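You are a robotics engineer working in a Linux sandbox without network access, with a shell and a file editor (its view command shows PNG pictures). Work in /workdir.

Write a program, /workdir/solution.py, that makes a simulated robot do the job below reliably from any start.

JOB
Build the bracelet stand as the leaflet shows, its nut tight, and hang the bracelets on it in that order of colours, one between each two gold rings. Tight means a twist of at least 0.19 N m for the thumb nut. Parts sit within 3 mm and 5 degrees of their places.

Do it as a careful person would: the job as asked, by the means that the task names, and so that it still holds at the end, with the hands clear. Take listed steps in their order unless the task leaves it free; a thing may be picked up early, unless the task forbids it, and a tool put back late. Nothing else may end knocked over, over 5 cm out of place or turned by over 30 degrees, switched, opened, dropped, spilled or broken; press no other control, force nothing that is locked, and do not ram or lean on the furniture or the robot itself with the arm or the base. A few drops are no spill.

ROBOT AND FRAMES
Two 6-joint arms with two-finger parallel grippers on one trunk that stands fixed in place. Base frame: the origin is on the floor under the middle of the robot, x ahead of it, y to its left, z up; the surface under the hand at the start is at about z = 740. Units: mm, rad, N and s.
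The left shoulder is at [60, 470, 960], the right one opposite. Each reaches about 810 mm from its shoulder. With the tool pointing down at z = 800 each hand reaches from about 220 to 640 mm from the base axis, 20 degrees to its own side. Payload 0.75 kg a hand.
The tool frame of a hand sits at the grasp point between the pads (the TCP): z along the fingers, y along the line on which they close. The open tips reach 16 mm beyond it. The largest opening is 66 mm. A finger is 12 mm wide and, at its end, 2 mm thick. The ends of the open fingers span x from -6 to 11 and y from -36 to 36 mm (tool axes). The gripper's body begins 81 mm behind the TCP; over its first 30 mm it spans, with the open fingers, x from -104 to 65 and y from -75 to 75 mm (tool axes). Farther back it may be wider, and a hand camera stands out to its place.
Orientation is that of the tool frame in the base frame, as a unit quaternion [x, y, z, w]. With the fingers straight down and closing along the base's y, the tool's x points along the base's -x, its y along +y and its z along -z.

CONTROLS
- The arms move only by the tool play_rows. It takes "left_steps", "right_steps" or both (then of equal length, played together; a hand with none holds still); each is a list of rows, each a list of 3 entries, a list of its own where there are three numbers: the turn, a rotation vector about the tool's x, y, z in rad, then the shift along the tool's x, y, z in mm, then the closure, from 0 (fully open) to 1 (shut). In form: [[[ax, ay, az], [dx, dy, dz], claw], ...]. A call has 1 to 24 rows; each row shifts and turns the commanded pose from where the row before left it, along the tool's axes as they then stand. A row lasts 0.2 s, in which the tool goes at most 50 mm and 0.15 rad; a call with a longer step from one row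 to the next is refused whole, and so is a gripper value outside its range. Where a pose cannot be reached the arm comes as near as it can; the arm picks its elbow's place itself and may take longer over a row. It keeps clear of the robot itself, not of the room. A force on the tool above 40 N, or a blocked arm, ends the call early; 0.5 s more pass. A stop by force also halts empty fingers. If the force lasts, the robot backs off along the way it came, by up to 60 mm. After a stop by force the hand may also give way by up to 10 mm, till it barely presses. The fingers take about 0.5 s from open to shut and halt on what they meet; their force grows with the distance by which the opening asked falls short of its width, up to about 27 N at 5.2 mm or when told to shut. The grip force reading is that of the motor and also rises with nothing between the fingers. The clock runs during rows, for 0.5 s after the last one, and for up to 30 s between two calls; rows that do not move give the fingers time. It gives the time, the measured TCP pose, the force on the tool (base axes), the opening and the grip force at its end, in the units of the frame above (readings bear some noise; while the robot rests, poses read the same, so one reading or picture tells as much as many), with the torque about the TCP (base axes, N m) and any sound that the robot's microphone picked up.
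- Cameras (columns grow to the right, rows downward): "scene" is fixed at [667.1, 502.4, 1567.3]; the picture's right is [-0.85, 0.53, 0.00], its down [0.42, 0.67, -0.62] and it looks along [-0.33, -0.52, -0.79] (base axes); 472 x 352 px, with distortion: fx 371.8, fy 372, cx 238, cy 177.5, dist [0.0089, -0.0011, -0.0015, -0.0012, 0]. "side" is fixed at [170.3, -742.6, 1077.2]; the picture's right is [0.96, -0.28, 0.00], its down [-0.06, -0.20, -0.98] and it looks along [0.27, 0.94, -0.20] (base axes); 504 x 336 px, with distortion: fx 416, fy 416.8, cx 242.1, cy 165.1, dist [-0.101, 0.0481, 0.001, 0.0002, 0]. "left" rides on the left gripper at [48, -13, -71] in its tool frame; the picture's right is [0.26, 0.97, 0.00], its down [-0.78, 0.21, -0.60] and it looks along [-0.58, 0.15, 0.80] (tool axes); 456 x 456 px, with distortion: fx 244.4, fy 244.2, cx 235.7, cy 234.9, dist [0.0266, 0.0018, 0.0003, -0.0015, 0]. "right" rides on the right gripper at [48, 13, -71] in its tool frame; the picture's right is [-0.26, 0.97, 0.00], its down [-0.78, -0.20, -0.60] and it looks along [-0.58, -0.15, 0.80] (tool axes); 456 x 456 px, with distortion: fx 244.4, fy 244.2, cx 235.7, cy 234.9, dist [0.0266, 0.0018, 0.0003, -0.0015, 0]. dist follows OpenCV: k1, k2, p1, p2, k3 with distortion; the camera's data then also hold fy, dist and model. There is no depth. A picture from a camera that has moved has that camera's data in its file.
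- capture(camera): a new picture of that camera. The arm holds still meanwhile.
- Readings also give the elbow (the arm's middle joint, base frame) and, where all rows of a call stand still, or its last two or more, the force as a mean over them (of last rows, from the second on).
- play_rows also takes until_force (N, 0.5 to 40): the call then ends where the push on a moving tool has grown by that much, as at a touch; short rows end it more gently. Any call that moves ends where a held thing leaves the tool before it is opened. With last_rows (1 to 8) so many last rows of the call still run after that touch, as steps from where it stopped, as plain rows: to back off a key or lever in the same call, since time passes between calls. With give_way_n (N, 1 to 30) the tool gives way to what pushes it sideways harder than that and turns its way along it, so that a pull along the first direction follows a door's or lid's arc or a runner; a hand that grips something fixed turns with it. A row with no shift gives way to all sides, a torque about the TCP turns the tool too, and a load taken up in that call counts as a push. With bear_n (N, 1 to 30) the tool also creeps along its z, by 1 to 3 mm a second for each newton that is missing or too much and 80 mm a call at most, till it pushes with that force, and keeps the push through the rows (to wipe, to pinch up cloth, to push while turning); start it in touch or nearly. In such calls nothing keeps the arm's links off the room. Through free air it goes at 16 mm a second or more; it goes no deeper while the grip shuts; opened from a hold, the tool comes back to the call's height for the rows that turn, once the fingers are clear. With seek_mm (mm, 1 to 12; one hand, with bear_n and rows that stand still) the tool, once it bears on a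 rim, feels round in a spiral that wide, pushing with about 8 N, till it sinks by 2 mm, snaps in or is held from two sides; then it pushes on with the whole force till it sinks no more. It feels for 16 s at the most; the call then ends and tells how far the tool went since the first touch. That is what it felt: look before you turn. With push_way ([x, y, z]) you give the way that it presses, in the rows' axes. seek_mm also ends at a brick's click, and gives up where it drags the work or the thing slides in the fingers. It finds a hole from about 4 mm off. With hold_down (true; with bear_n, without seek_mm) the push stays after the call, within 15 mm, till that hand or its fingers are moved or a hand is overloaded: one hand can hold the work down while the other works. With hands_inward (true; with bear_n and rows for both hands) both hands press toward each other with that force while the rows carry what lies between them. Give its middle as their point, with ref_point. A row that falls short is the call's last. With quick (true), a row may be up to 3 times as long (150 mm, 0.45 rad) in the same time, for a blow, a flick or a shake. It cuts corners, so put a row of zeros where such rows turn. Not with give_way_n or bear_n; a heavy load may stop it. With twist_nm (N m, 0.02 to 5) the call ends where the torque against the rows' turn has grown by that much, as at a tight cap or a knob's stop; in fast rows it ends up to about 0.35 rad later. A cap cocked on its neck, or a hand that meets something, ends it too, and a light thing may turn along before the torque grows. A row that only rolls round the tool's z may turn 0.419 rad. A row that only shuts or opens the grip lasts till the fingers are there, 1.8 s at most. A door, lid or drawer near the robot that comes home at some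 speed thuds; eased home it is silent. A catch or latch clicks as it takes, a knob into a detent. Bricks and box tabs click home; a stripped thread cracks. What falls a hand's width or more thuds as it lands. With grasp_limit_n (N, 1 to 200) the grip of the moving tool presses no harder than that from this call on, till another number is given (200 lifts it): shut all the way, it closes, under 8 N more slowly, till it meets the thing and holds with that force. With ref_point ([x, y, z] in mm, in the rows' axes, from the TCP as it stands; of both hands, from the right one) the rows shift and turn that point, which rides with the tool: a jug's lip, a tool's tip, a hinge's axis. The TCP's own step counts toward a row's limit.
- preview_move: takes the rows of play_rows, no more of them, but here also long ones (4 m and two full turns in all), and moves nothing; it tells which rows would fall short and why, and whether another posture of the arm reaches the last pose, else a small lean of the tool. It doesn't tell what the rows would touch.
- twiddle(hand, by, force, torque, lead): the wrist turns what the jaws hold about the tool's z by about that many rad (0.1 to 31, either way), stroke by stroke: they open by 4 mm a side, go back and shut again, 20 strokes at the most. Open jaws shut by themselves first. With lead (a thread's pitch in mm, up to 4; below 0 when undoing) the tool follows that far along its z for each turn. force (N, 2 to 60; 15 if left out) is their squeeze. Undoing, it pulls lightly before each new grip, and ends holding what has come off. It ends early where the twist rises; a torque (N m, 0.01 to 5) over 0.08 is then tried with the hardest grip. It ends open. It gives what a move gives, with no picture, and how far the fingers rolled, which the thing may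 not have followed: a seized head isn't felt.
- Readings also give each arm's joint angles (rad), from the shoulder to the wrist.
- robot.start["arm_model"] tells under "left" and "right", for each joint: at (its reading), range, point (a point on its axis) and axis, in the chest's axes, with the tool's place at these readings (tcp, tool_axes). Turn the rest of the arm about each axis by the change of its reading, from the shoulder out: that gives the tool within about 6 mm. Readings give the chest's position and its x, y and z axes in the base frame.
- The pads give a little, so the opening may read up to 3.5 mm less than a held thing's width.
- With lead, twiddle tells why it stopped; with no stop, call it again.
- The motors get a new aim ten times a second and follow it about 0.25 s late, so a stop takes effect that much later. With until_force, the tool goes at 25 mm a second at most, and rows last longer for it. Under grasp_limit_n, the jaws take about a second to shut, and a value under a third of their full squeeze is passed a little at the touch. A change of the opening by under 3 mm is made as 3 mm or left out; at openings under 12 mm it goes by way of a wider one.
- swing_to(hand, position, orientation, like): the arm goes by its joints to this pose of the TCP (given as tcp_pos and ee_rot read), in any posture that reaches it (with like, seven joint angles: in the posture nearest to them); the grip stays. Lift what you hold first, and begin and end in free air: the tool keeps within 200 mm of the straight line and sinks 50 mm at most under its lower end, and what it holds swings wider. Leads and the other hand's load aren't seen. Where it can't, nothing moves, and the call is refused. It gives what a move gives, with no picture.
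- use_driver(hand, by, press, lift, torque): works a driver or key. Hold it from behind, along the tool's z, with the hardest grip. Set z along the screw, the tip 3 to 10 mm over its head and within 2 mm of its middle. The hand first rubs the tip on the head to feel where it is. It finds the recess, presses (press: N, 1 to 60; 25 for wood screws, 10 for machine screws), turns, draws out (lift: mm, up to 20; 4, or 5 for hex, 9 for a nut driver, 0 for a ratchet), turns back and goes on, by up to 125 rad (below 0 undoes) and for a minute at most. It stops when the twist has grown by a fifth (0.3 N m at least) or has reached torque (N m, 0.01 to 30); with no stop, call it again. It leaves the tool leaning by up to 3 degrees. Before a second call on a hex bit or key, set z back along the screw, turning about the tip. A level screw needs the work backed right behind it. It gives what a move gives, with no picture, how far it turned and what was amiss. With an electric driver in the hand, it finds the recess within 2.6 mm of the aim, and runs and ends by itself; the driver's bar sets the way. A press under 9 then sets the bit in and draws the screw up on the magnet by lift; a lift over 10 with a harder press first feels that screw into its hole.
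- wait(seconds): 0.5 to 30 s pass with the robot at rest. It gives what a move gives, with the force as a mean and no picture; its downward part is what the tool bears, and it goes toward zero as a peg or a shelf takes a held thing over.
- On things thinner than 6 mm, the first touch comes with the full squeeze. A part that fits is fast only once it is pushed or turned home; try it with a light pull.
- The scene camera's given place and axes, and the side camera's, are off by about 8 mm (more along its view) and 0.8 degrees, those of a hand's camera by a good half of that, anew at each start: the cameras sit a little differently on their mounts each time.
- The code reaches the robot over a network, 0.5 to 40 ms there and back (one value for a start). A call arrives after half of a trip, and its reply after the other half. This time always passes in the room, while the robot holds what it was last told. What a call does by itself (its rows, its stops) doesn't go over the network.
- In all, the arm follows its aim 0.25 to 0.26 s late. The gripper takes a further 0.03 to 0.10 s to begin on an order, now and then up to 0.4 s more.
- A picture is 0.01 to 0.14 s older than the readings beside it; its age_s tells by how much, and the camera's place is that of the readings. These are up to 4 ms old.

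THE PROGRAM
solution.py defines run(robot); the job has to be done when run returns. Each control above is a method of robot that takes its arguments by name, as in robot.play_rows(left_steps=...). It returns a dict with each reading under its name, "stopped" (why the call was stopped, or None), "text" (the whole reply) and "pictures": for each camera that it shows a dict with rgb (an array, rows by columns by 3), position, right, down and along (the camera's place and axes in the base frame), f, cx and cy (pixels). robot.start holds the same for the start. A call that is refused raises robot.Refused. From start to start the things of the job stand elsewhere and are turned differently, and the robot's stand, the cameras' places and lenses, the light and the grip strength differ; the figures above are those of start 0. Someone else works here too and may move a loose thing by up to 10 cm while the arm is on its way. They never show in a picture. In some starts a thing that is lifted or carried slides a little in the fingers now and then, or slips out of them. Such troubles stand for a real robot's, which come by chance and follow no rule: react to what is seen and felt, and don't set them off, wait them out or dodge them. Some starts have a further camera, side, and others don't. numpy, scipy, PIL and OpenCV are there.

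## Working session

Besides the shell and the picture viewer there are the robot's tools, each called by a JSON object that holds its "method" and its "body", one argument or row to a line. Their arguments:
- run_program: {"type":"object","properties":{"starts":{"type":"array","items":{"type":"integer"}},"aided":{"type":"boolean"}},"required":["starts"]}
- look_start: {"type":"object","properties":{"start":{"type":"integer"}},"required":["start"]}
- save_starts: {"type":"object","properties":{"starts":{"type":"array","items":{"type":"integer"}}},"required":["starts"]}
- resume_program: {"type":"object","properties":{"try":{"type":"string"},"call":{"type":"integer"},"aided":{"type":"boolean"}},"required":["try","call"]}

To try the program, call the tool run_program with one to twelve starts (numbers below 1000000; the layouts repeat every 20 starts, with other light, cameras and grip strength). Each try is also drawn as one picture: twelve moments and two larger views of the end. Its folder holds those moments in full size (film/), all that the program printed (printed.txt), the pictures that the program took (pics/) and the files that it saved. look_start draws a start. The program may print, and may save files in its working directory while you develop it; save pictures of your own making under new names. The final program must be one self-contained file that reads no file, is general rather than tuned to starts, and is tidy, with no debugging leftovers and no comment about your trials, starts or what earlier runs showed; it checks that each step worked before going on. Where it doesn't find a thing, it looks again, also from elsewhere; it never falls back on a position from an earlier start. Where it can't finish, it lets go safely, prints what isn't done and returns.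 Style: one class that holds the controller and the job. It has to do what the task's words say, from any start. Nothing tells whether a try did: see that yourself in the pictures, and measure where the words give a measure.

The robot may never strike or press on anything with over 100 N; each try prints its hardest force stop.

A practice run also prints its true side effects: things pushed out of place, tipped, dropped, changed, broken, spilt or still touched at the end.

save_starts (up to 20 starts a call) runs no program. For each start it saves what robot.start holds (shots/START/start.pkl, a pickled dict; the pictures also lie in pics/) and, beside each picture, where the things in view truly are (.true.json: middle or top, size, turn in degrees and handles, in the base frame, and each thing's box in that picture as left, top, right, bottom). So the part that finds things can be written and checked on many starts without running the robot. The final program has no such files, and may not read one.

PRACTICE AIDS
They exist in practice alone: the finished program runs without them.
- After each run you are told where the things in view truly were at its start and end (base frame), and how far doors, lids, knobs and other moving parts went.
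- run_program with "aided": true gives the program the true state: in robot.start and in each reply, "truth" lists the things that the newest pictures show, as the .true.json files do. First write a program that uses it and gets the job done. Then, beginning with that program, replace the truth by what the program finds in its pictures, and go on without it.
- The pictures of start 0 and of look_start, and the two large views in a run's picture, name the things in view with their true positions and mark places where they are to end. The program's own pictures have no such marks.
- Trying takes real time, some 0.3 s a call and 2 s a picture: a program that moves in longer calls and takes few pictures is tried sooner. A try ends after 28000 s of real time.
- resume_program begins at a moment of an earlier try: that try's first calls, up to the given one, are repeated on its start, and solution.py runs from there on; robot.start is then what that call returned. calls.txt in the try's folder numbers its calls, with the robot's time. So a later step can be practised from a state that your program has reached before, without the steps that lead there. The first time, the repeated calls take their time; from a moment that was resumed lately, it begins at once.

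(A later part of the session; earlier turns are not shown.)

```bash
cd /workdir; ls; ls src dev runs | head -120; wc -l src/*.py; cat src/a_geometry.py
```

```text
all_true.txt
dev
pics
runs
shots
solution.py
src
start0
v
dev:
at3.pkl
b.sh
ba.pkl
core.py
debug.py
e1.py
e2.py
e3.py
e4.py
f1.py
f2.py
f3.py
fit0.py
g1.py
g2.py
kin.py
lg.sh
mont.py
pv.py
t1.py
t10.py
t2.py
t3.py
t4.py
t5.py
t6.py
t7.py
t8.py
t9.py
vis0.py
x2.py
x_all.py
x_br.py
x_full.py
x_nut.py
x_post.py
x_sl.py
x_sv.py
xlib.py
zoom.py

runs:
002_start1
018_start3
019_start16
020_start16
021_start3
022_start3
023_start3
024_start3
025_start3
026_start3
027_start3
028_start3
029_start16
029_start3

src:
a_geometry.py
b_pictures.py
c_core.py
d_find.py
e_hands.py
f_job.py
  427 src/a_geometry.py
  174 src/b_pictures.py
  495 src/c_core.py
  137 src/d_find.py
  182 src/e_hands.py
  223 src/f_job.py
 1638 total
"""Builds the bracelet stand and hangs the bracelets on it. Units: mm, rad, N, s."""
from contextlib import suppress
from itertools import product
from operator import itemgetter
from types import SimpleNamespace

import cv2
import numpy as np
from numpy.linalg import norm
from scipy.ndimage import gaussian_filter1d
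from scipy.optimize import linear_sum_assignment
from scipy.sparse.csgraph import dijkstra
from scipy.spatial import ConvexHull
from scipy.spatial.transform import Rotation

# ---------------------------------------------------------------- poses (4 x 4 matrices)

UP = np.array([0., 0., 1.])
DEG = np.pi / 180


def pose(place=(0, 0, 0), axes=np.eye(3)):
    matrix = np.eye(4)
    matrix[:3, :3], matrix[:3, 3] = axes, place
    return matrix


def cross_matrix(v):
    return np.array([[0, -v[2], v[1]], [v[2], 0, -v[0]], [-v[1], v[0], 0]])


def turn(*vector):
    """The rotation matrix of a rotation vector."""
    angle = norm(vector) + 1e-12
    k = cross_matrix(vector) / angle
    return np.eye(3) + np.sin(angle) * k + (1 - np.cos(angle)) * k @ k


def inverse(a):
    return pose(-a[:3, :3].T @ a[:3, 3], a[:3, :3].T)


def motion(vector):
    """The pose of a six-vector: a shift and a rotation vector."""
    return pose(vector[:3], turn(*vector[3:]))


def between(a, b):
    """The six-vector that leads from pose a to pose b, in the axes of a."""
    step = inverse(a) @ b
    return np.r_[step[:3, 3], Rotation.from_matrix(step[:3, :3]).as_rotvec()]


def apply(a, points):
    return np.asarray(points, float) @ a[:3, :3].T + a[:3, 3]


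def adjoint(a):
    axes = a[:3, :3]
    return np.block([[axes, cross_matrix(a[:3, 3]) @ axes], [np.zeros((3, 3)), axes]])


def raised(a, height):
    return pose(UP * height) @ a


def spun(degrees):
    return pose(axes=turn(0, 0, degrees * DEG))


def yaw_of(a, axis=0):
    """The heading of an axis of a pose, in degrees."""
    return np.arctan2(a[1, axis], a[0, axis]) / DEG


def unit(v):
    return v / (norm(v, axis=-1, keepdims=True) + 1e-12)


def tool_axes(yaw, pitch, roll=0):
    """Fingers leaning from straight down by pitch, toward yaw, then rolled. In degrees."""
    return (turn(0, 0, yaw * DEG) @ turn(0, -pitch * DEG, 0) @ np.diag([-1., 1., -1.])
            @ turn(0, 0, roll * DEG))


def spread(shift, angle):
    """The covariance of a pose, from standard deviations in mm and degrees."""
    return np.diag(np.r_[np.ones(3) * shift, np.ones(3) * angle * DEG] ** 2)


# ---------------------------------------------------------------- the arms

HANDS = ('left', 'right')
SIDE = {'left': 1, 'right': -1}
OTHER = {'left': 'right', 'right': 'left'}
SHOULDER = {hand: np.array([60., 470. * SIDE[hand], 960.]) for hand in HANDS}
JOINT_SIGNS = {'left': np.array([-1, 1, 1, -1, 1, -1]), 'right': np.ones(6)}
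JOINT_LOW = np.array([-3.0, -1.75, 0.08, -3.0, -1.78, -3.0])
JOINT_HIGH = np.array([3.0, 1.17, 3.0, 3.0, 2.14, 3.0])
UPPER_ARM = np.array([60., 0., 300.])
FOREARM = 300.
WRIST_TO_TCP = 199.8
WIDEST = 66.


def chain(hand, q):
    """The tool's pose at the joint angles q, each joint's axis, and a point on each axis."""
    waist = turn(0, 0, q[0])
    upper, lower = waist @ turn(0, q[1], 0), waist @ turn(0, q[1] + q[2], 0)
    rolled = lower @ turn(0, 0, q[3])
    tool = rolled @ turn(0, q[4], 0) @ turn(0, 0, q[5])
    elbow = SHOULDER[hand] + upper @ UPPER_ARM
    wrist = elbow + lower[:, 2] * FOREARM
    axes = np.array([UP, waist[:, 1], waist[:, 1], lower[:, 2], rolled[:, 1], tool[:, 2]])
    points = np.array([SHOULDER[hand], SHOULDER[hand], elbow, wrist, wrist, wrist])
    return pose(wrist + tool[:, 2] * WRIST_TO_TCP, tool), axes, points


def stretch(hand, tool):
    """How far the wrist is from the shoulder."""
    return norm(apply(tool, [0, 0, -WRIST_TO_TCP]) - SHOULDER[hand])


def joint_angles(hand, tool, near):
    """The joint angles for a tool pose that lie nearest to near, or None."""
    wrist = apply(tool, [0, 0, -WRIST_TO_TCP]) - SHOULDER[hand]
    span, upper = norm(wrist), norm(UPPER_ARM)
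    if not 150 < span < 603:
        return None
    waist, lean = np.arctan2(wrist[1], wrist[0]), np.arccos(wrist[2] / span)
    shoulder = (lean - np.arccos((upper ** 2 + span ** 2 - FOREARM ** 2) / (2 * upper * span))
                - np.arctan2(UPPER_ARM[0], UPPER_ARM[2]))
    forearm = lean + np.arccos((FOREARM ** 2 + span ** 2 - upper ** 2) / (2 * FOREARM * span))
    rest = (turn(0, 0, waist) @ turn(0, forearm, 0)).T @ tool[:3, :3]
    bend = np.arccos(np.clip(rest[2, 2], -1, 1))
    both = [np.array([waist, shoulder, forearm - shoulder,
                      np.arctan2(s * rest[1, 2], s * rest[0, 2]), s * bend,
                      np.arctan2(s * rest[2, 1], -s * rest[2, 0])]) for s in (1, -1)]
    q = min(both, key=lambda angles: abs(angles - near).sum())
    return q if np.all((JOINT_LOW < q) & (q < JOINT_HIGH)) else None


def weight_torques(hand, q):
    """About what the arm's own weight asks of each joint (N m)."""
    tool, axes, points = chain(hand, q)
    shoulder, elbow, wrist = points[1:4]
    links = ((0.8, 0.3 * shoulder + 0.7 * elbow, 2), (0.75, 0.45 * elbow + 0.55 * wrist, 3),
             (0.95, apply(tool, [-12, 0, -125]), 6))
    torques = np.zeros(6)
    for mass, centre, joints in links:
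        lever = centre - points[:joints]
        torques[:joints] += 9.81e-3 * mass * (lever[:, 0] * axes[:joints, 1]
                                              - lever[:, 1] * axes[:joints, 0])
    return torques


# ---------------------------------------------------------------- shapes

PLANES = 14
BEAD_RADIUS, RING_RADIUS, BEADS = 4.8, 32.7, 20


def corners(x, y, z):
    """The corners of a box. Each extent is a pair of limits or a half width."""
    return np.array(list(product(*[e if np.ndim(e) else (-e, e) for e in (x, y, z)])), float)


def box_edges(x, y, z, bottom=True):
    c = corners(x, y, z)
    return [(c[i], c[i | bit]) for i in range(8) for bit in (1, 2, 4)
            if not i & bit and (bottom or (i | bit) & 1)]


def outline(points):
    return list(zip(points, np.roll(points, -1, axis=0)))


def rectangle(x, y, z):
    return outline(corners(x, y, (z, z))[[0, 2, 6, 4]])


def circle(radius, axis, at, count=24):
    """Points round the y (1) or z (2) axis, at a place along it."""
    angles = np.arange(count) * 2 * np.pi / count
    return np.insert(radius * np.c_[np.cos(angles), np.sin(angles)], axis, at, axis=1)


def drum(radius, axis, start, end):
    return np.vstack([circle(radius, axis, start, 12), circle(radius, axis, end, 12)])


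def around(centre, half):
    return centre - half, centre + half


def skin(points, spacing):
    """Points on the surface of the convex hull of points."""
    found = [points]
    for triangle in points[ConvexHull(points).simplices]:
        n = int(norm(triangle - np.roll(triangle, 1, axis=0), axis=1).max() / spacing) + 1
        found.append(np.array([(i, j, n - i - j) for i in range(n + 1)
                               for j in range(n + 1 - i)]) @ triangle / n)
    found = np.vstack(found)
    return found[np.unique(np.round(found / spacing), axis=0, return_index=True)[1].tolist()
                 + list(range(len(points)))]


def shape(solids=(), edges=(), rods=(), beads=(), spacing=6):
    """A rigid thing: convex solids and beads that hide and collide, and what a camera sees of it.

    Edges are pairs of points; rods (two points and a radius) and beads show their outlines."""
    beads = np.reshape(beads, (-1, 3))
    planes = np.tile([0, 0, 0, -1e6], (len(solids) + len(beads), PLANES, 1))
    centres = [(points.min(0) + points.max(0)) / 2 for points in solids]
    for k, points in enumerate(solids):
        faces = np.unique(ConvexHull(points).equations.round(4), axis=0)
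        planes[k, :len(faces)] = faces
    radii = [norm(points - centre, axis=1).max() for points, centre in zip(solids, centres)]
    points = [skin(points, spacing) for points in solids]
    points += [beads + BEAD_RADIUS * way for way in np.r_[np.eye(3), -np.eye(3)]]
    return SimpleNamespace(planes=planes, centres=np.array(centres + list(beads)),
                           radii=np.array(radii + [BEAD_RADIUS] * len(beads)),
                           size=norm(np.ptp(np.vstack(points), axis=0)),
                           points=np.vstack(points), edges=np.reshape(edges, (-1, 2, 3)),
                           rods=[(np.array(a), np.array(b), r) for a, b, r in rods], beads=beads)


# The kit. The board's origin is on its mat, the foot's at the mouth of its hole, the post's at its
# lower end, and that of every other part in its middle.
TABLE = -12.
FOOT_HEIGHT, HOLE_DEPTH = 26., 20.
SHAFT_TOP, TENON_TOP, STUD_TOP = 135., 173., 185.
GOLD_RINGS = (23., 55., 87., 119.)
NUT_SEAT = 28.
RACK_X, RACK_TOP, RING_HEIGHT = -8., 28., 40.
SLOTS = (145., 195., 245., -145., -195., -245.)
ON_BOARD = {'foot': (60, 0, FOOT_HEIGHT), 'post': (103, -210, 2), 'bar': (-105, 0, 28)}


def board_edge(x, y):
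    """How far a place lies beyond the board's edge."""
    return np.maximum(abs(x) - 140, abs(y) - 290)


def board_shape():
    blocks = [(around(RACK_X, 47), around(195 * s, 70), (0, RACK_TOP)) for s in (1, -1)]
    blocks += [(around(103, 25), around(-210, 25), (0, 22))]
    blocks += [(around(-105 + 24.5 * a, 3.5), around(71 * b, 6), (0, 30))
               for a, b in product((1, -1), repeat=2)]
    edges = rectangle(138, 287.5, 0)
    edges += [edge for block in blocks for edge in box_edges(*block, bottom=False)]
    edges += [edge for y in SLOTS
              for edge in rectangle(around(RACK_X, 39.3), around(y, 5.9), RACK_TOP)]
    return shape([corners(*block) for block in blocks + [(140, 290, (TABLE, 0))]], edges,
                 spacing=40)


def bar_shape():
    bands = [s * y + side for s, y, side in product((1, -1), GOLD_RINGS[1:], (1.4, -1.4))]
    edges = box_edges(20, 17, 20) + rectangle(6.65, 6.65, 20) + rectangle(6.65, 6.65, -20)
    edges += [edge for y in bands for edge in outline(circle(20.4, 1, y, 20))]
    return shape([corners(20, 17, 20), drum(20, 1, 17, 128), drum(20, 1, -128, -17)], edges,
                 [((0, 26 * s, 0), (0, 116 * s, 0), 20) for s in (1, -1)], spacing=8)


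def sleeve_shape():
    walls = [(16, (9.6, 16), 8), (16, (-16, -9.6), 8), ((9.6, 16), 16, 8), ((-16, -9.6), 16, 8)]
    return shape([corners(*wall) for wall in walls],
                 box_edges(16, 16, 8) + rectangle(9.6, 9.6, 8) + rectangle(9.6, 9.6, -8))


def post_shape():
    shaft, tenon = (9, 9, (0, SHAFT_TOP)), (6, 6, (SHAFT_TOP, TENON_TOP))
    return shape([corners(*shaft), corners(*tenon), drum(3, 2, TENON_TOP, STUD_TOP)],
                 box_edges(*shaft) + box_edges(*tenon, bottom=False) + outline(circle(2.8, 2, STUD_TOP, 6)),
                 [((0, 0, TENON_TOP), (0, 0, STUD_TOP), 3)])


def nut_shape():
    rims = ((13.2, 8, 16), (13.2, -3, 16), (8.5, -8, 12), (3, 8, 8), (3, -8, 8))
    return shape([drum(13.2, 2, -3, 8), drum(8.5, 2, -8, -3)],
                 [edge for radius, z, count in rims for edge in outline(circle(radius, 2, z, count))],
                 [((0, 0, -3), (0, 0, 8), 13.3), ((0, 0, -8), (0, 0, -3), 8.5)])


SHAPES = {
    'board': board_shape(),
    'foot': shape([corners(50, 80, (-FOOT_HEIGHT, 0))],
                  box_edges(50, 80, (-FOOT_HEIGHT, -0.3), bottom=False) + rectangle(9.65, 9.65, 0),
                  spacing=40),
    'post': post_shape(),
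    'sleeve': sleeve_shape(),
    'bar': bar_shape(),
    'nut': nut_shape(),
}

# The leaflet's order, as each bracelet's place along the bar (to the left of the post).
BAYS = {'green': -39., 'yellow': 39., 'blue': -71., 'orange': 71., 'purple': -103., 'red': 103.}
HUES = {'green': 135, 'yellow': 52, 'blue': 222, 'orange': 25, 'purple': 280, 'red': 358}
SHAPES.update(dict.fromkeys(BAYS, shape(beads=circle(RING_RADIUS, 1, 0, BEADS))))

# The gripper. A finger's shape has its pad at y = 0; it lies on the side of y that its sign tells.
TIP = 16.
PINCH = np.array([4., 0., 15.])
FINGER = np.array([(9, -0.1, TIP), (9, 1.6, TIP), (-1, -0.1, TIP), (-1, 1.6, TIP),
                   (19.1, 5.2, -35), (19.1, 24, -35), (-19.2, 4.9, -35), (-19.2, 24, -35),
                   (22, 7.5, -62), (22, 30, -52), (-27, 6.5, -55), (-27, 30, -55)])


def pinching(place, *angles):
    """The tool pose whose fingertips meet at a place; the angles are those of tool_axes."""
    axes = tool_axes(*angles)
    return pose(place - axes @ PINCH, axes)


def hold(width, opening, cost, depth, *pinch):
    """A way to hold a part: the tool's pose in its axes, with the tips a depth beyond the pinch."""
    return SimpleNamespace(tool=pinching(*pinch) @ pose((0, 0, depth)),
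                           width=width, opening=opening, cost=cost)


def spins(count):
    return [spun(360 * k / count) for k in range(count)]


SYMMETRIES = {'post': spins(4), 'sleeve': spins(4), 'bar': spins(2), 'nut': spins(24)}
SYMMETRIES.update(dict.fromkeys(BAYS, [pose(axes=turn(0, 2 * np.pi * k / BEADS, 0)) @ spin
                                       for k in range(BEADS) for spin in spins(2)]))
HOLDS = {
    'post': [hold(25, 45, abs(pitch - 62) / 5, 3, (0, 0, 62), 45, pitch) for pitch in (62, 52, 72)]
    + [hold(18, 40, 3, 3, (0, 0, z), 0, pitch) for z in (62, 85) for pitch in (62, 75)],
    'sleeve': [hold(32, opening, abs(pitch - 52) / 8 + (52 - opening) / 4, 1, (0, 0, 1), 0, pitch)
               for pitch in (52, 44, 60, 25, 0) for opening in (52, 42)],
    'bar': [hold(40, 62 - (pitch - 32) / 2, (pitch - 32) / 4, 6, (0, 39 * side, 0), 0, pitch, roll)
            for pitch in (32, 40, 46) for side in (1, -1) for roll in (90, -90)],
    'nut': [hold(26, opening, abs(pitch - 48) / 8 + (44 - opening) / 4, 3, (0, 0, 3), 0, pitch)
            for pitch in (48, 56, 38, 15) for opening in (44, 36)],
}
HOLDS.update(dict.fromkeys(BAYS, [hold(9.6, 30, 0, 4, (-RING_RADIUS, 0, 0), 0, 90)]))


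def heights(*levels):
    return [pose((0, 0, z)) for z in levels]


# What each part goes onto, and the poses in that thing's axes through which it gets there.
ONTO = {'post': 'foot', 'sleeve': 'post', 'bar': 'post', 'nut': 'bar', **dict.fromkeys(BAYS, 'bar')}
COURSES = {'post': heights(25, 0, -HOLE_DEPTH),
           'sleeve': heights(STUD_TOP + 30, STUD_TOP + 10, STUD_TOP - 15, SHAFT_TOP + 8, 110, 70, 40,
                             HOLE_DEPTH + 8),
           'bar': heights(STUD_TOP + 45, STUD_TOP + 25, TENON_TOP + 20, 175, 162, SHAFT_TOP + 20),
           'nut': heights(65, 50, 38) + [pose((0, 0, 33)) @ spun(-yaw) for yaw in (0, 35, 70)]}
COURSES.update({name: [pose((0, y * np.sign(bay), 0)) for y in (170, 145, 116, abs(bay))]
                + [pose((0, bay, -7.5))] for name, bay in BAYS.items()})

# For the parts that are pushed on: the pose of the course at which the two meet, what the free hand
# has to see of that, and its line of sight (its widest heading, its dip and its length).
MOUTHS = {'post': (1, corners(10, 10, (0.5, 40)), 60, 30, 140),
          'sleeve': (3, corners(16, 16, (115, 165)), 80, 10, 140),
          'bar': (2, corners(20, 17, (150, 215)), 20, 0, 150),
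          'nut': (2, corners(13, 13, (22, 55)), 70, 5, 120)}


def finger_shape(sign):
    points = FINGER * (1, sign, 1)
    knuckle = drum(9.5, 1, 5 * sign, 28 * sign) + (21, 0, -51.5)
    carriage = corners(21, sorted((6 * sign, 29 * sign)), (-81, -55))
    return shape([points[:8], points[4:], knuckle, carriage], points[[[0, 2], [1, 5], [2, 6]]],
                 spacing=4)


def palm_shape(side):
    blocks = [(22, 75, (-111, -81)), ((-66, -20), 18, (-130, -81)), ((-112, -62), 23, (-135, -95)),
              (32, 32, (-225, -111)), ((20, 66), sorted((-2 * side, -27 * side)), (-92, -66))]
    return shape([corners(*block) for block in blocks], spacing=10)


FINGERS = {sign: finger_shape(sign) for sign in (1, -1)}
PALMS = {hand: palm_shape(SIDE[hand]) for hand in HANDS}
LINK = shape([drum(30, 2, 0, FOREARM)], spacing=25)

# What else there is to keep clear of. In the board's axes: the table, the wall, the row of leaflets
# and the neighbouring job. In the base frame: the robot's own beam and mast.
SURROUNDINGS = shape([corners((-195, 600), (-1500, 620), (TABLE - 60, TABLE)),
                      corners(900, (620, 700), (-300, 900)),
                      np.vstack([corners((195, 400), (-1500, 310), (TABLE, TABLE)),
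                                 corners((250, 400), (-1500, 310), (260, 260))]),
                      corners((-195, 600), (-1500, -520), (TABLE, 120))], spacing=900)
TRUNK = shape([corners((-300, 170), 640, (700, 836)), corners((-200, 40), 60, (836, 1700))], spacing=900)


def gather(placed):
    """Joins the solids of several (shape, pose, margin) in the base frame."""
    planes = np.concatenate([thing.planes @ inverse(at) - (0, 0, 0, margin)
                             for thing, at, margin in placed])
    centres = np.concatenate([apply(at, thing.centres) for thing, at, _ in placed])
    radii = np.concatenate([thing.radii + margin for thing, _, margin in placed])
    return planes, centres, radii


def hidden(eye, points, solids):
    """Which points cannot be seen from the eye."""
    planes, centres, radii = solids
    rays, to_centres = points - eye, centres - eye
    lengths = norm(rays, axis=1)
    along = np.clip(unit(rays) @ to_centres.T, 0, lengths[:, None] - 0.3)
    miss = (to_centres ** 2).sum(1) - 2 * along * (unit(rays) @ to_centres.T) + along ** 2
    ray, solid = np.nonzero(miss < radii ** 2)
    rate = np.einsum('nkc,nc->nk', planes[solid, :, :3], rays[ray]) + 1e-12
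    crossing = -(planes[solid] @ np.r_[eye, 1]) / rate
    enters = np.where(rate < 0, crossing, 0).max(1, initial=0)
    leaves = np.where(rate > 0, crossing, 1).min(1, initial=1)
    return np.isin(np.arange(len(points)), ray[enters < leaves])


def gap(points, solids, limit=40.):
    """The least distance from the points to the solids, up to the limit."""
    planes, centres, radii = solids
    near = norm(np.clip(centres, points.min(0), points.max(0)) - centres, axis=1) < radii + limit
    planes, centres, radii = planes[near], centres[near], radii[near]
    squares = (points ** 2).sum(1)[:, None] - 2 * points @ centres.T + (centres ** 2).sum(1)
    point, solid = np.nonzero(squares < (radii + limit) ** 2)
    flat = np.einsum('nkc,nc->nk', planes[solid, :, :3], points[point]) + planes[solid, :, 3]
    ball = np.sqrt(abs(squares[point, solid])) - radii[solid]
    return np.maximum(flat.max(1), ball).min(initial=limit)
```

```bash
cd /workdir; cat src/b_pictures.py
```

```text
# ---------------------------------------------------------------- pictures

def camera_pose(picture):
    axes = np.array([picture['right'], picture['down'], picture['along']]).T
    return pose(picture['position'], Rotation.from_matrix(axes).as_matrix())


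def project(picture, points):
    """The pixels of points given in the camera's axes."""
    x, y = np.moveaxis(points[..., :2] / np.maximum(points[..., 2:], 1e-3), -1, 0)
    k1, k2, p1, p2, k3 = picture['dist']
    r2 = np.minimum(x * x + y * y, 2.5)
    scale = 1 + r2 * (k1 + r2 * (k2 + r2 * k3))
    u = x * scale + 2 * p1 * x * y + p2 * (r2 + 2 * x * x)
    v = y * scale + 2 * p2 * x * y + p1 * (r2 + 2 * y * y)
    return np.stack([picture['f'] * u + picture['cx'], picture['fy'] * v + picture['cy']], -1)


def in_view(picture, points, border=4):
    size = np.array(picture['rgb'].shape[1::-1])
    pixels = project(picture, points)
    return (points[..., 2] > 15) & np.all((pixels > border) & (pixels < size - 1 - border), -1)


def pick(image, pixels):
    pixels = pixels.astype(np.float32)
    return cv2.remap(image, pixels[..., 0], pixels[..., 1], cv2.INTER_LINEAR,
                     borderMode=cv2.BORDER_REPLICATE)


def hue(colour):
    return cv2.cvtColor(np.float32([[colour]]), cv2.COLOR_RGB2HSV)[0, 0, 0]


def goldness(picture):
    """How golden each pixel is, from 0 to 1."""
    red, green, blue = np.moveaxis(np.log(cv2.GaussianBlur(picture['rgb'], (0, 0), 0.8) + 8.), 2, 0)
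    glare = np.clip((green - 5.4) / 0.15, 0, 1)
    return (np.clip((2.5 + 3 * glare) * (green - blue) - 0.6 + 0.3 * glare, 0, 1)
            * (red > green - 0.05) * (red - green < 0.9 * (green - blue)))


def contour(picture, thing, eye, spacing):
    """Points along a shape's edges and outlines as seen from the eye, about spacing pixels apart.

    Also gives their tangents and the number of the line that each lies on."""
    lines = [thing.edges]
    for a, b, radius in thing.rods:
        axis = unit(b - a)
        out = eye - a - axis * ((eye - a) @ axis)
        ratio = min(radius / norm(out), 1)
        for side in (1, -1):
            way = ratio * unit(out) + side * np.sqrt(1 - ratio ** 2) * np.cross(axis, unit(out))
            lines.append([(a + radius * way, b + radius * way)])
    lines = np.concatenate(lines)
    rays = unit(lines - eye)
    counts = (norm(rays[:, 0] - rays[:, 1], axis=1) * picture['f'] / spacing + 0.5).astype(int)
    line = np.repeat(np.arange(len(lines)), counts)
    share = (np.arange(len(line)) - np.repeat(np.cumsum(counts) - counts, counts) + 1)
    along = (lines[:, 1] - lines[:, 0])[line]
    points, tangents = lines[line, 0] + along * (share / (counts[line] + 1))[:, None], unit(along)
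    if len(thing.beads):
        sight = unit(eye - thing.beads)[:, None]
        across = unit(np.cross(sight, (0.3, 0.1, 0.9)))
        ring = circle(1, 2, 0, 10)
        out = ring[:, :1] * across + ring[:, 1:2] * np.cross(sight, across)
        points = (thing.beads[:, None] + BEAD_RADIUS * out).reshape(-1, 3)
        tangents = np.cross(sight, out).reshape(-1, 3)
        line = np.repeat(np.arange(len(thing.beads)), len(ring))
    return points, tangents, line


def image_motion(picture, at, points, tangents):
    """Pixels and normals of contour points of a thing whose pose in the camera is at, and how
    the pixels move with that pose."""
    seen = apply(at, points)
    pixels = project(picture, seen)
    along = unit(project(picture, apply(at, points + 0.1 * tangents)) - pixels)
    slopes = np.concatenate([np.broadcast_to(np.eye(2), (len(seen), 2, 2)),
                             -seen[:, :2, None] / seen[:, 2:, None]], axis=2)
    slopes = slopes * picture['f'] / seen[:, 2:, None] @ at[:3, :3]
    jacobian = np.concatenate([slopes, np.cross(points[:, None], slopes)], axis=2)
    return pixels, along @ [[0, 1], [-1, 0]], jacobian


def edge_strength(picture, level):
    """Edge strength above its surroundings, for eight normals, at 1 / 2 ** level of full size."""
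    if 'strength' not in picture:
        image = cv2.GaussianBlur(np.log(picture['rgb'].astype(np.float32) + 15), (0, 0), 0.7)
        dx, dy = (cv2.Sobel(image, -1, *order, scale=1 / 8) for order in ((1, 0), (0, 1)))
        xx, xy, yy = (cv2.transform(a, np.ones((1, 3))) for a in (dx * dx, dx * dy, dy * dy))
        size = np.sqrt(xx + yy) + 1e-6
        size = size / (size + 0.03 + cv2.GaussianBlur(size, (0, 0), 4)) / size ** 2
        maps = [np.maximum((xx - yy) * np.cos(a) + 2 * xy * np.sin(a), 0) * size
                for a in np.arange(8, dtype=np.float32) * np.float32(np.pi / 4)]
        pyramid = [cv2.GaussianBlur(np.dstack(maps), (0, 0), 0.7)]
        for _ in range(3):
            pyramid.append(cv2.pyrDown(pyramid[-1]))
        picture['strength'] = [(a - cv2.blur(a, (11, 11))) * 1.6 ** k for k, a in enumerate(pyramid)]
    return picture['strength'][level]


def rough_fits(picture, at, covariance, points, tangents, random):
    """Searches the poses that the covariance allows for those whose contour lies on edges."""
    pixels, normals, jacobian = image_motion(picture, at, points, tangents)
    bins = np.rint(np.arctan2(normals[:, 1], normals[:, 0]) * 8 / np.pi).astype(int) % 8
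    moves = (jacobian @ np.linalg.cholesky(covariance)).reshape(-1, 6)
    _, sizes, modes = np.linalg.svd(moves / np.sqrt(len(points)), full_matrices=False)
    blur, tried = max(norm(sizes), 1.), random.normal(size=(2000, 6)) * 1.3 * (sizes > 0.4)
    while True:
        blur *= 0.6
        level = int(np.clip(np.log2(blur / 1.2), 0, 3))
        strength = edge_strength(picture, level)
        shifted = (pixels + (tried @ modes @ moves.T).reshape(len(tried), -1, 2)) / 2 ** level
        u, v = (np.clip(shifted[..., k] + 0.5, 0, strength.shape[1 - k] - 1).astype(int)
                for k in (0, 1))
        score = strength[v, u, bins].mean(1) - 0.001 * (tried ** 2).sum(1)
        best = tried[np.argsort(-score)[:40]]
        if blur < 0.5:
            return at @ motion(np.linalg.cholesky(covariance) @ (best[:5].mean(0) @ modes))
        jitter = np.minimum(0.45 * blur / (sizes + 1e-9), 0.7) * (sizes > 0.4)
        tried = np.vstack([best, np.repeat(best, 20, axis=0) + random.normal(size=(800, 6)) * jitter])


def find_edges(picture, pixels, normals, reach):
    """Looks along each normal for the likeliest edge within reach: its pixel and its weight."""
    if 'linear' not in picture:
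        picture['linear'] = (picture['rgb'].astype(np.float32) / 255) ** 2.2
    steps = np.arange(-reach - 2, reach + 2.1, 0.25)
    line = pixels[:, None] + normals[:, None] * steps[:, None]
    along = (normals @ [[0, 1], [-1, 0]])[:, None]
    profile = sum(pick(picture['linear'], line + k * along) for k in (-1, 0, 1)) / 3
    slope = 4 * norm(gaussian_filter1d(profile, 2, axis=1, order=1), axis=2)
    before, here, after = slope[:, :-2], slope[:, 1:-1], slope[:, 2:]
    steps = steps[1:-1]
    score = ((here >= before) & (here > after) & (abs(steps) <= reach)) * np.sqrt(here) \
        * np.exp(-0.5 * (steps / (0.6 * reach)) ** 2)
    index = np.arange(len(pixels)), score.argmax(1)
    a, b, c = before[index], here[index], after[index]
    found = steps[index[1]] + 0.125 * np.clip((a - c) / (a - 2 * b + c - 1e-12), -1, 1)
    contrast = b / (norm(profile.mean(1), axis=1) + 0.02) * (score[index] > 0)
    return pixels + normals * found[:, None], np.clip((contrast - 0.05) / 0.15, 0, 1)


def fine_fit(picture, at, prior, covariance, points, tangents, line):
    """Fits a pose to the edges near its contour.

    Gives the pose, the information and the gradient about the prior, and the share that fitted."""
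    stiffness = np.linalg.inv(covariance)
    crowd = np.bincount(line)[line]
    for reach, tolerance in ((3, 1.5), (2.5, 0.9), (2, 0.6), (2, 0.6)):
        pixels, normals, jacobian = image_motion(picture, at, points, tangents)
        found, weights = find_edges(picture, pixels, normals, reach)
        for _ in range(3):
            pixels, normals, jacobian = image_motion(picture, at, points, tangents)
            rows = np.einsum('nc,nck->nk', normals, jacobian)
            bias = 0.2 ** 2 + (0.12 * norm(rows[:, :3], axis=1)) ** 2
            errors = ((found - pixels) * normals).sum(1)
            agrees = weights / (1 + errors ** 2 / (tolerance ** 2 + bias)) ** 1.5
            weighted = rows.T * agrees / (0.3 ** 2 + bias * (1 + crowd / 2))
            information, offset = weighted @ rows, between(prior, at)
            gradient = weighted @ errors + information @ offset
            at = at @ motion(np.linalg.solve(information + stiffness,
                                             weighted @ errors - stiffness @ offset))
    return SimpleNamespace(pose=at, information=information, gradient=gradient,
                           centre=points.mean(0), share=agrees.mean(), count=agrees.sum())


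def lasting_doubt(at, centre):
    """The covariance of what a fit gets wrong however many points it has: above all the distance
    of a thing, which it takes from its size."""
    sight, lever = np.r_[centre - inverse(at)[:3, 3], 0, 0, 0], adjoint(pose(centre))
    return np.outer(sight, sight) * 0.015 ** 2 + lever @ spread(0.12, 0.1) @ lever.T
```

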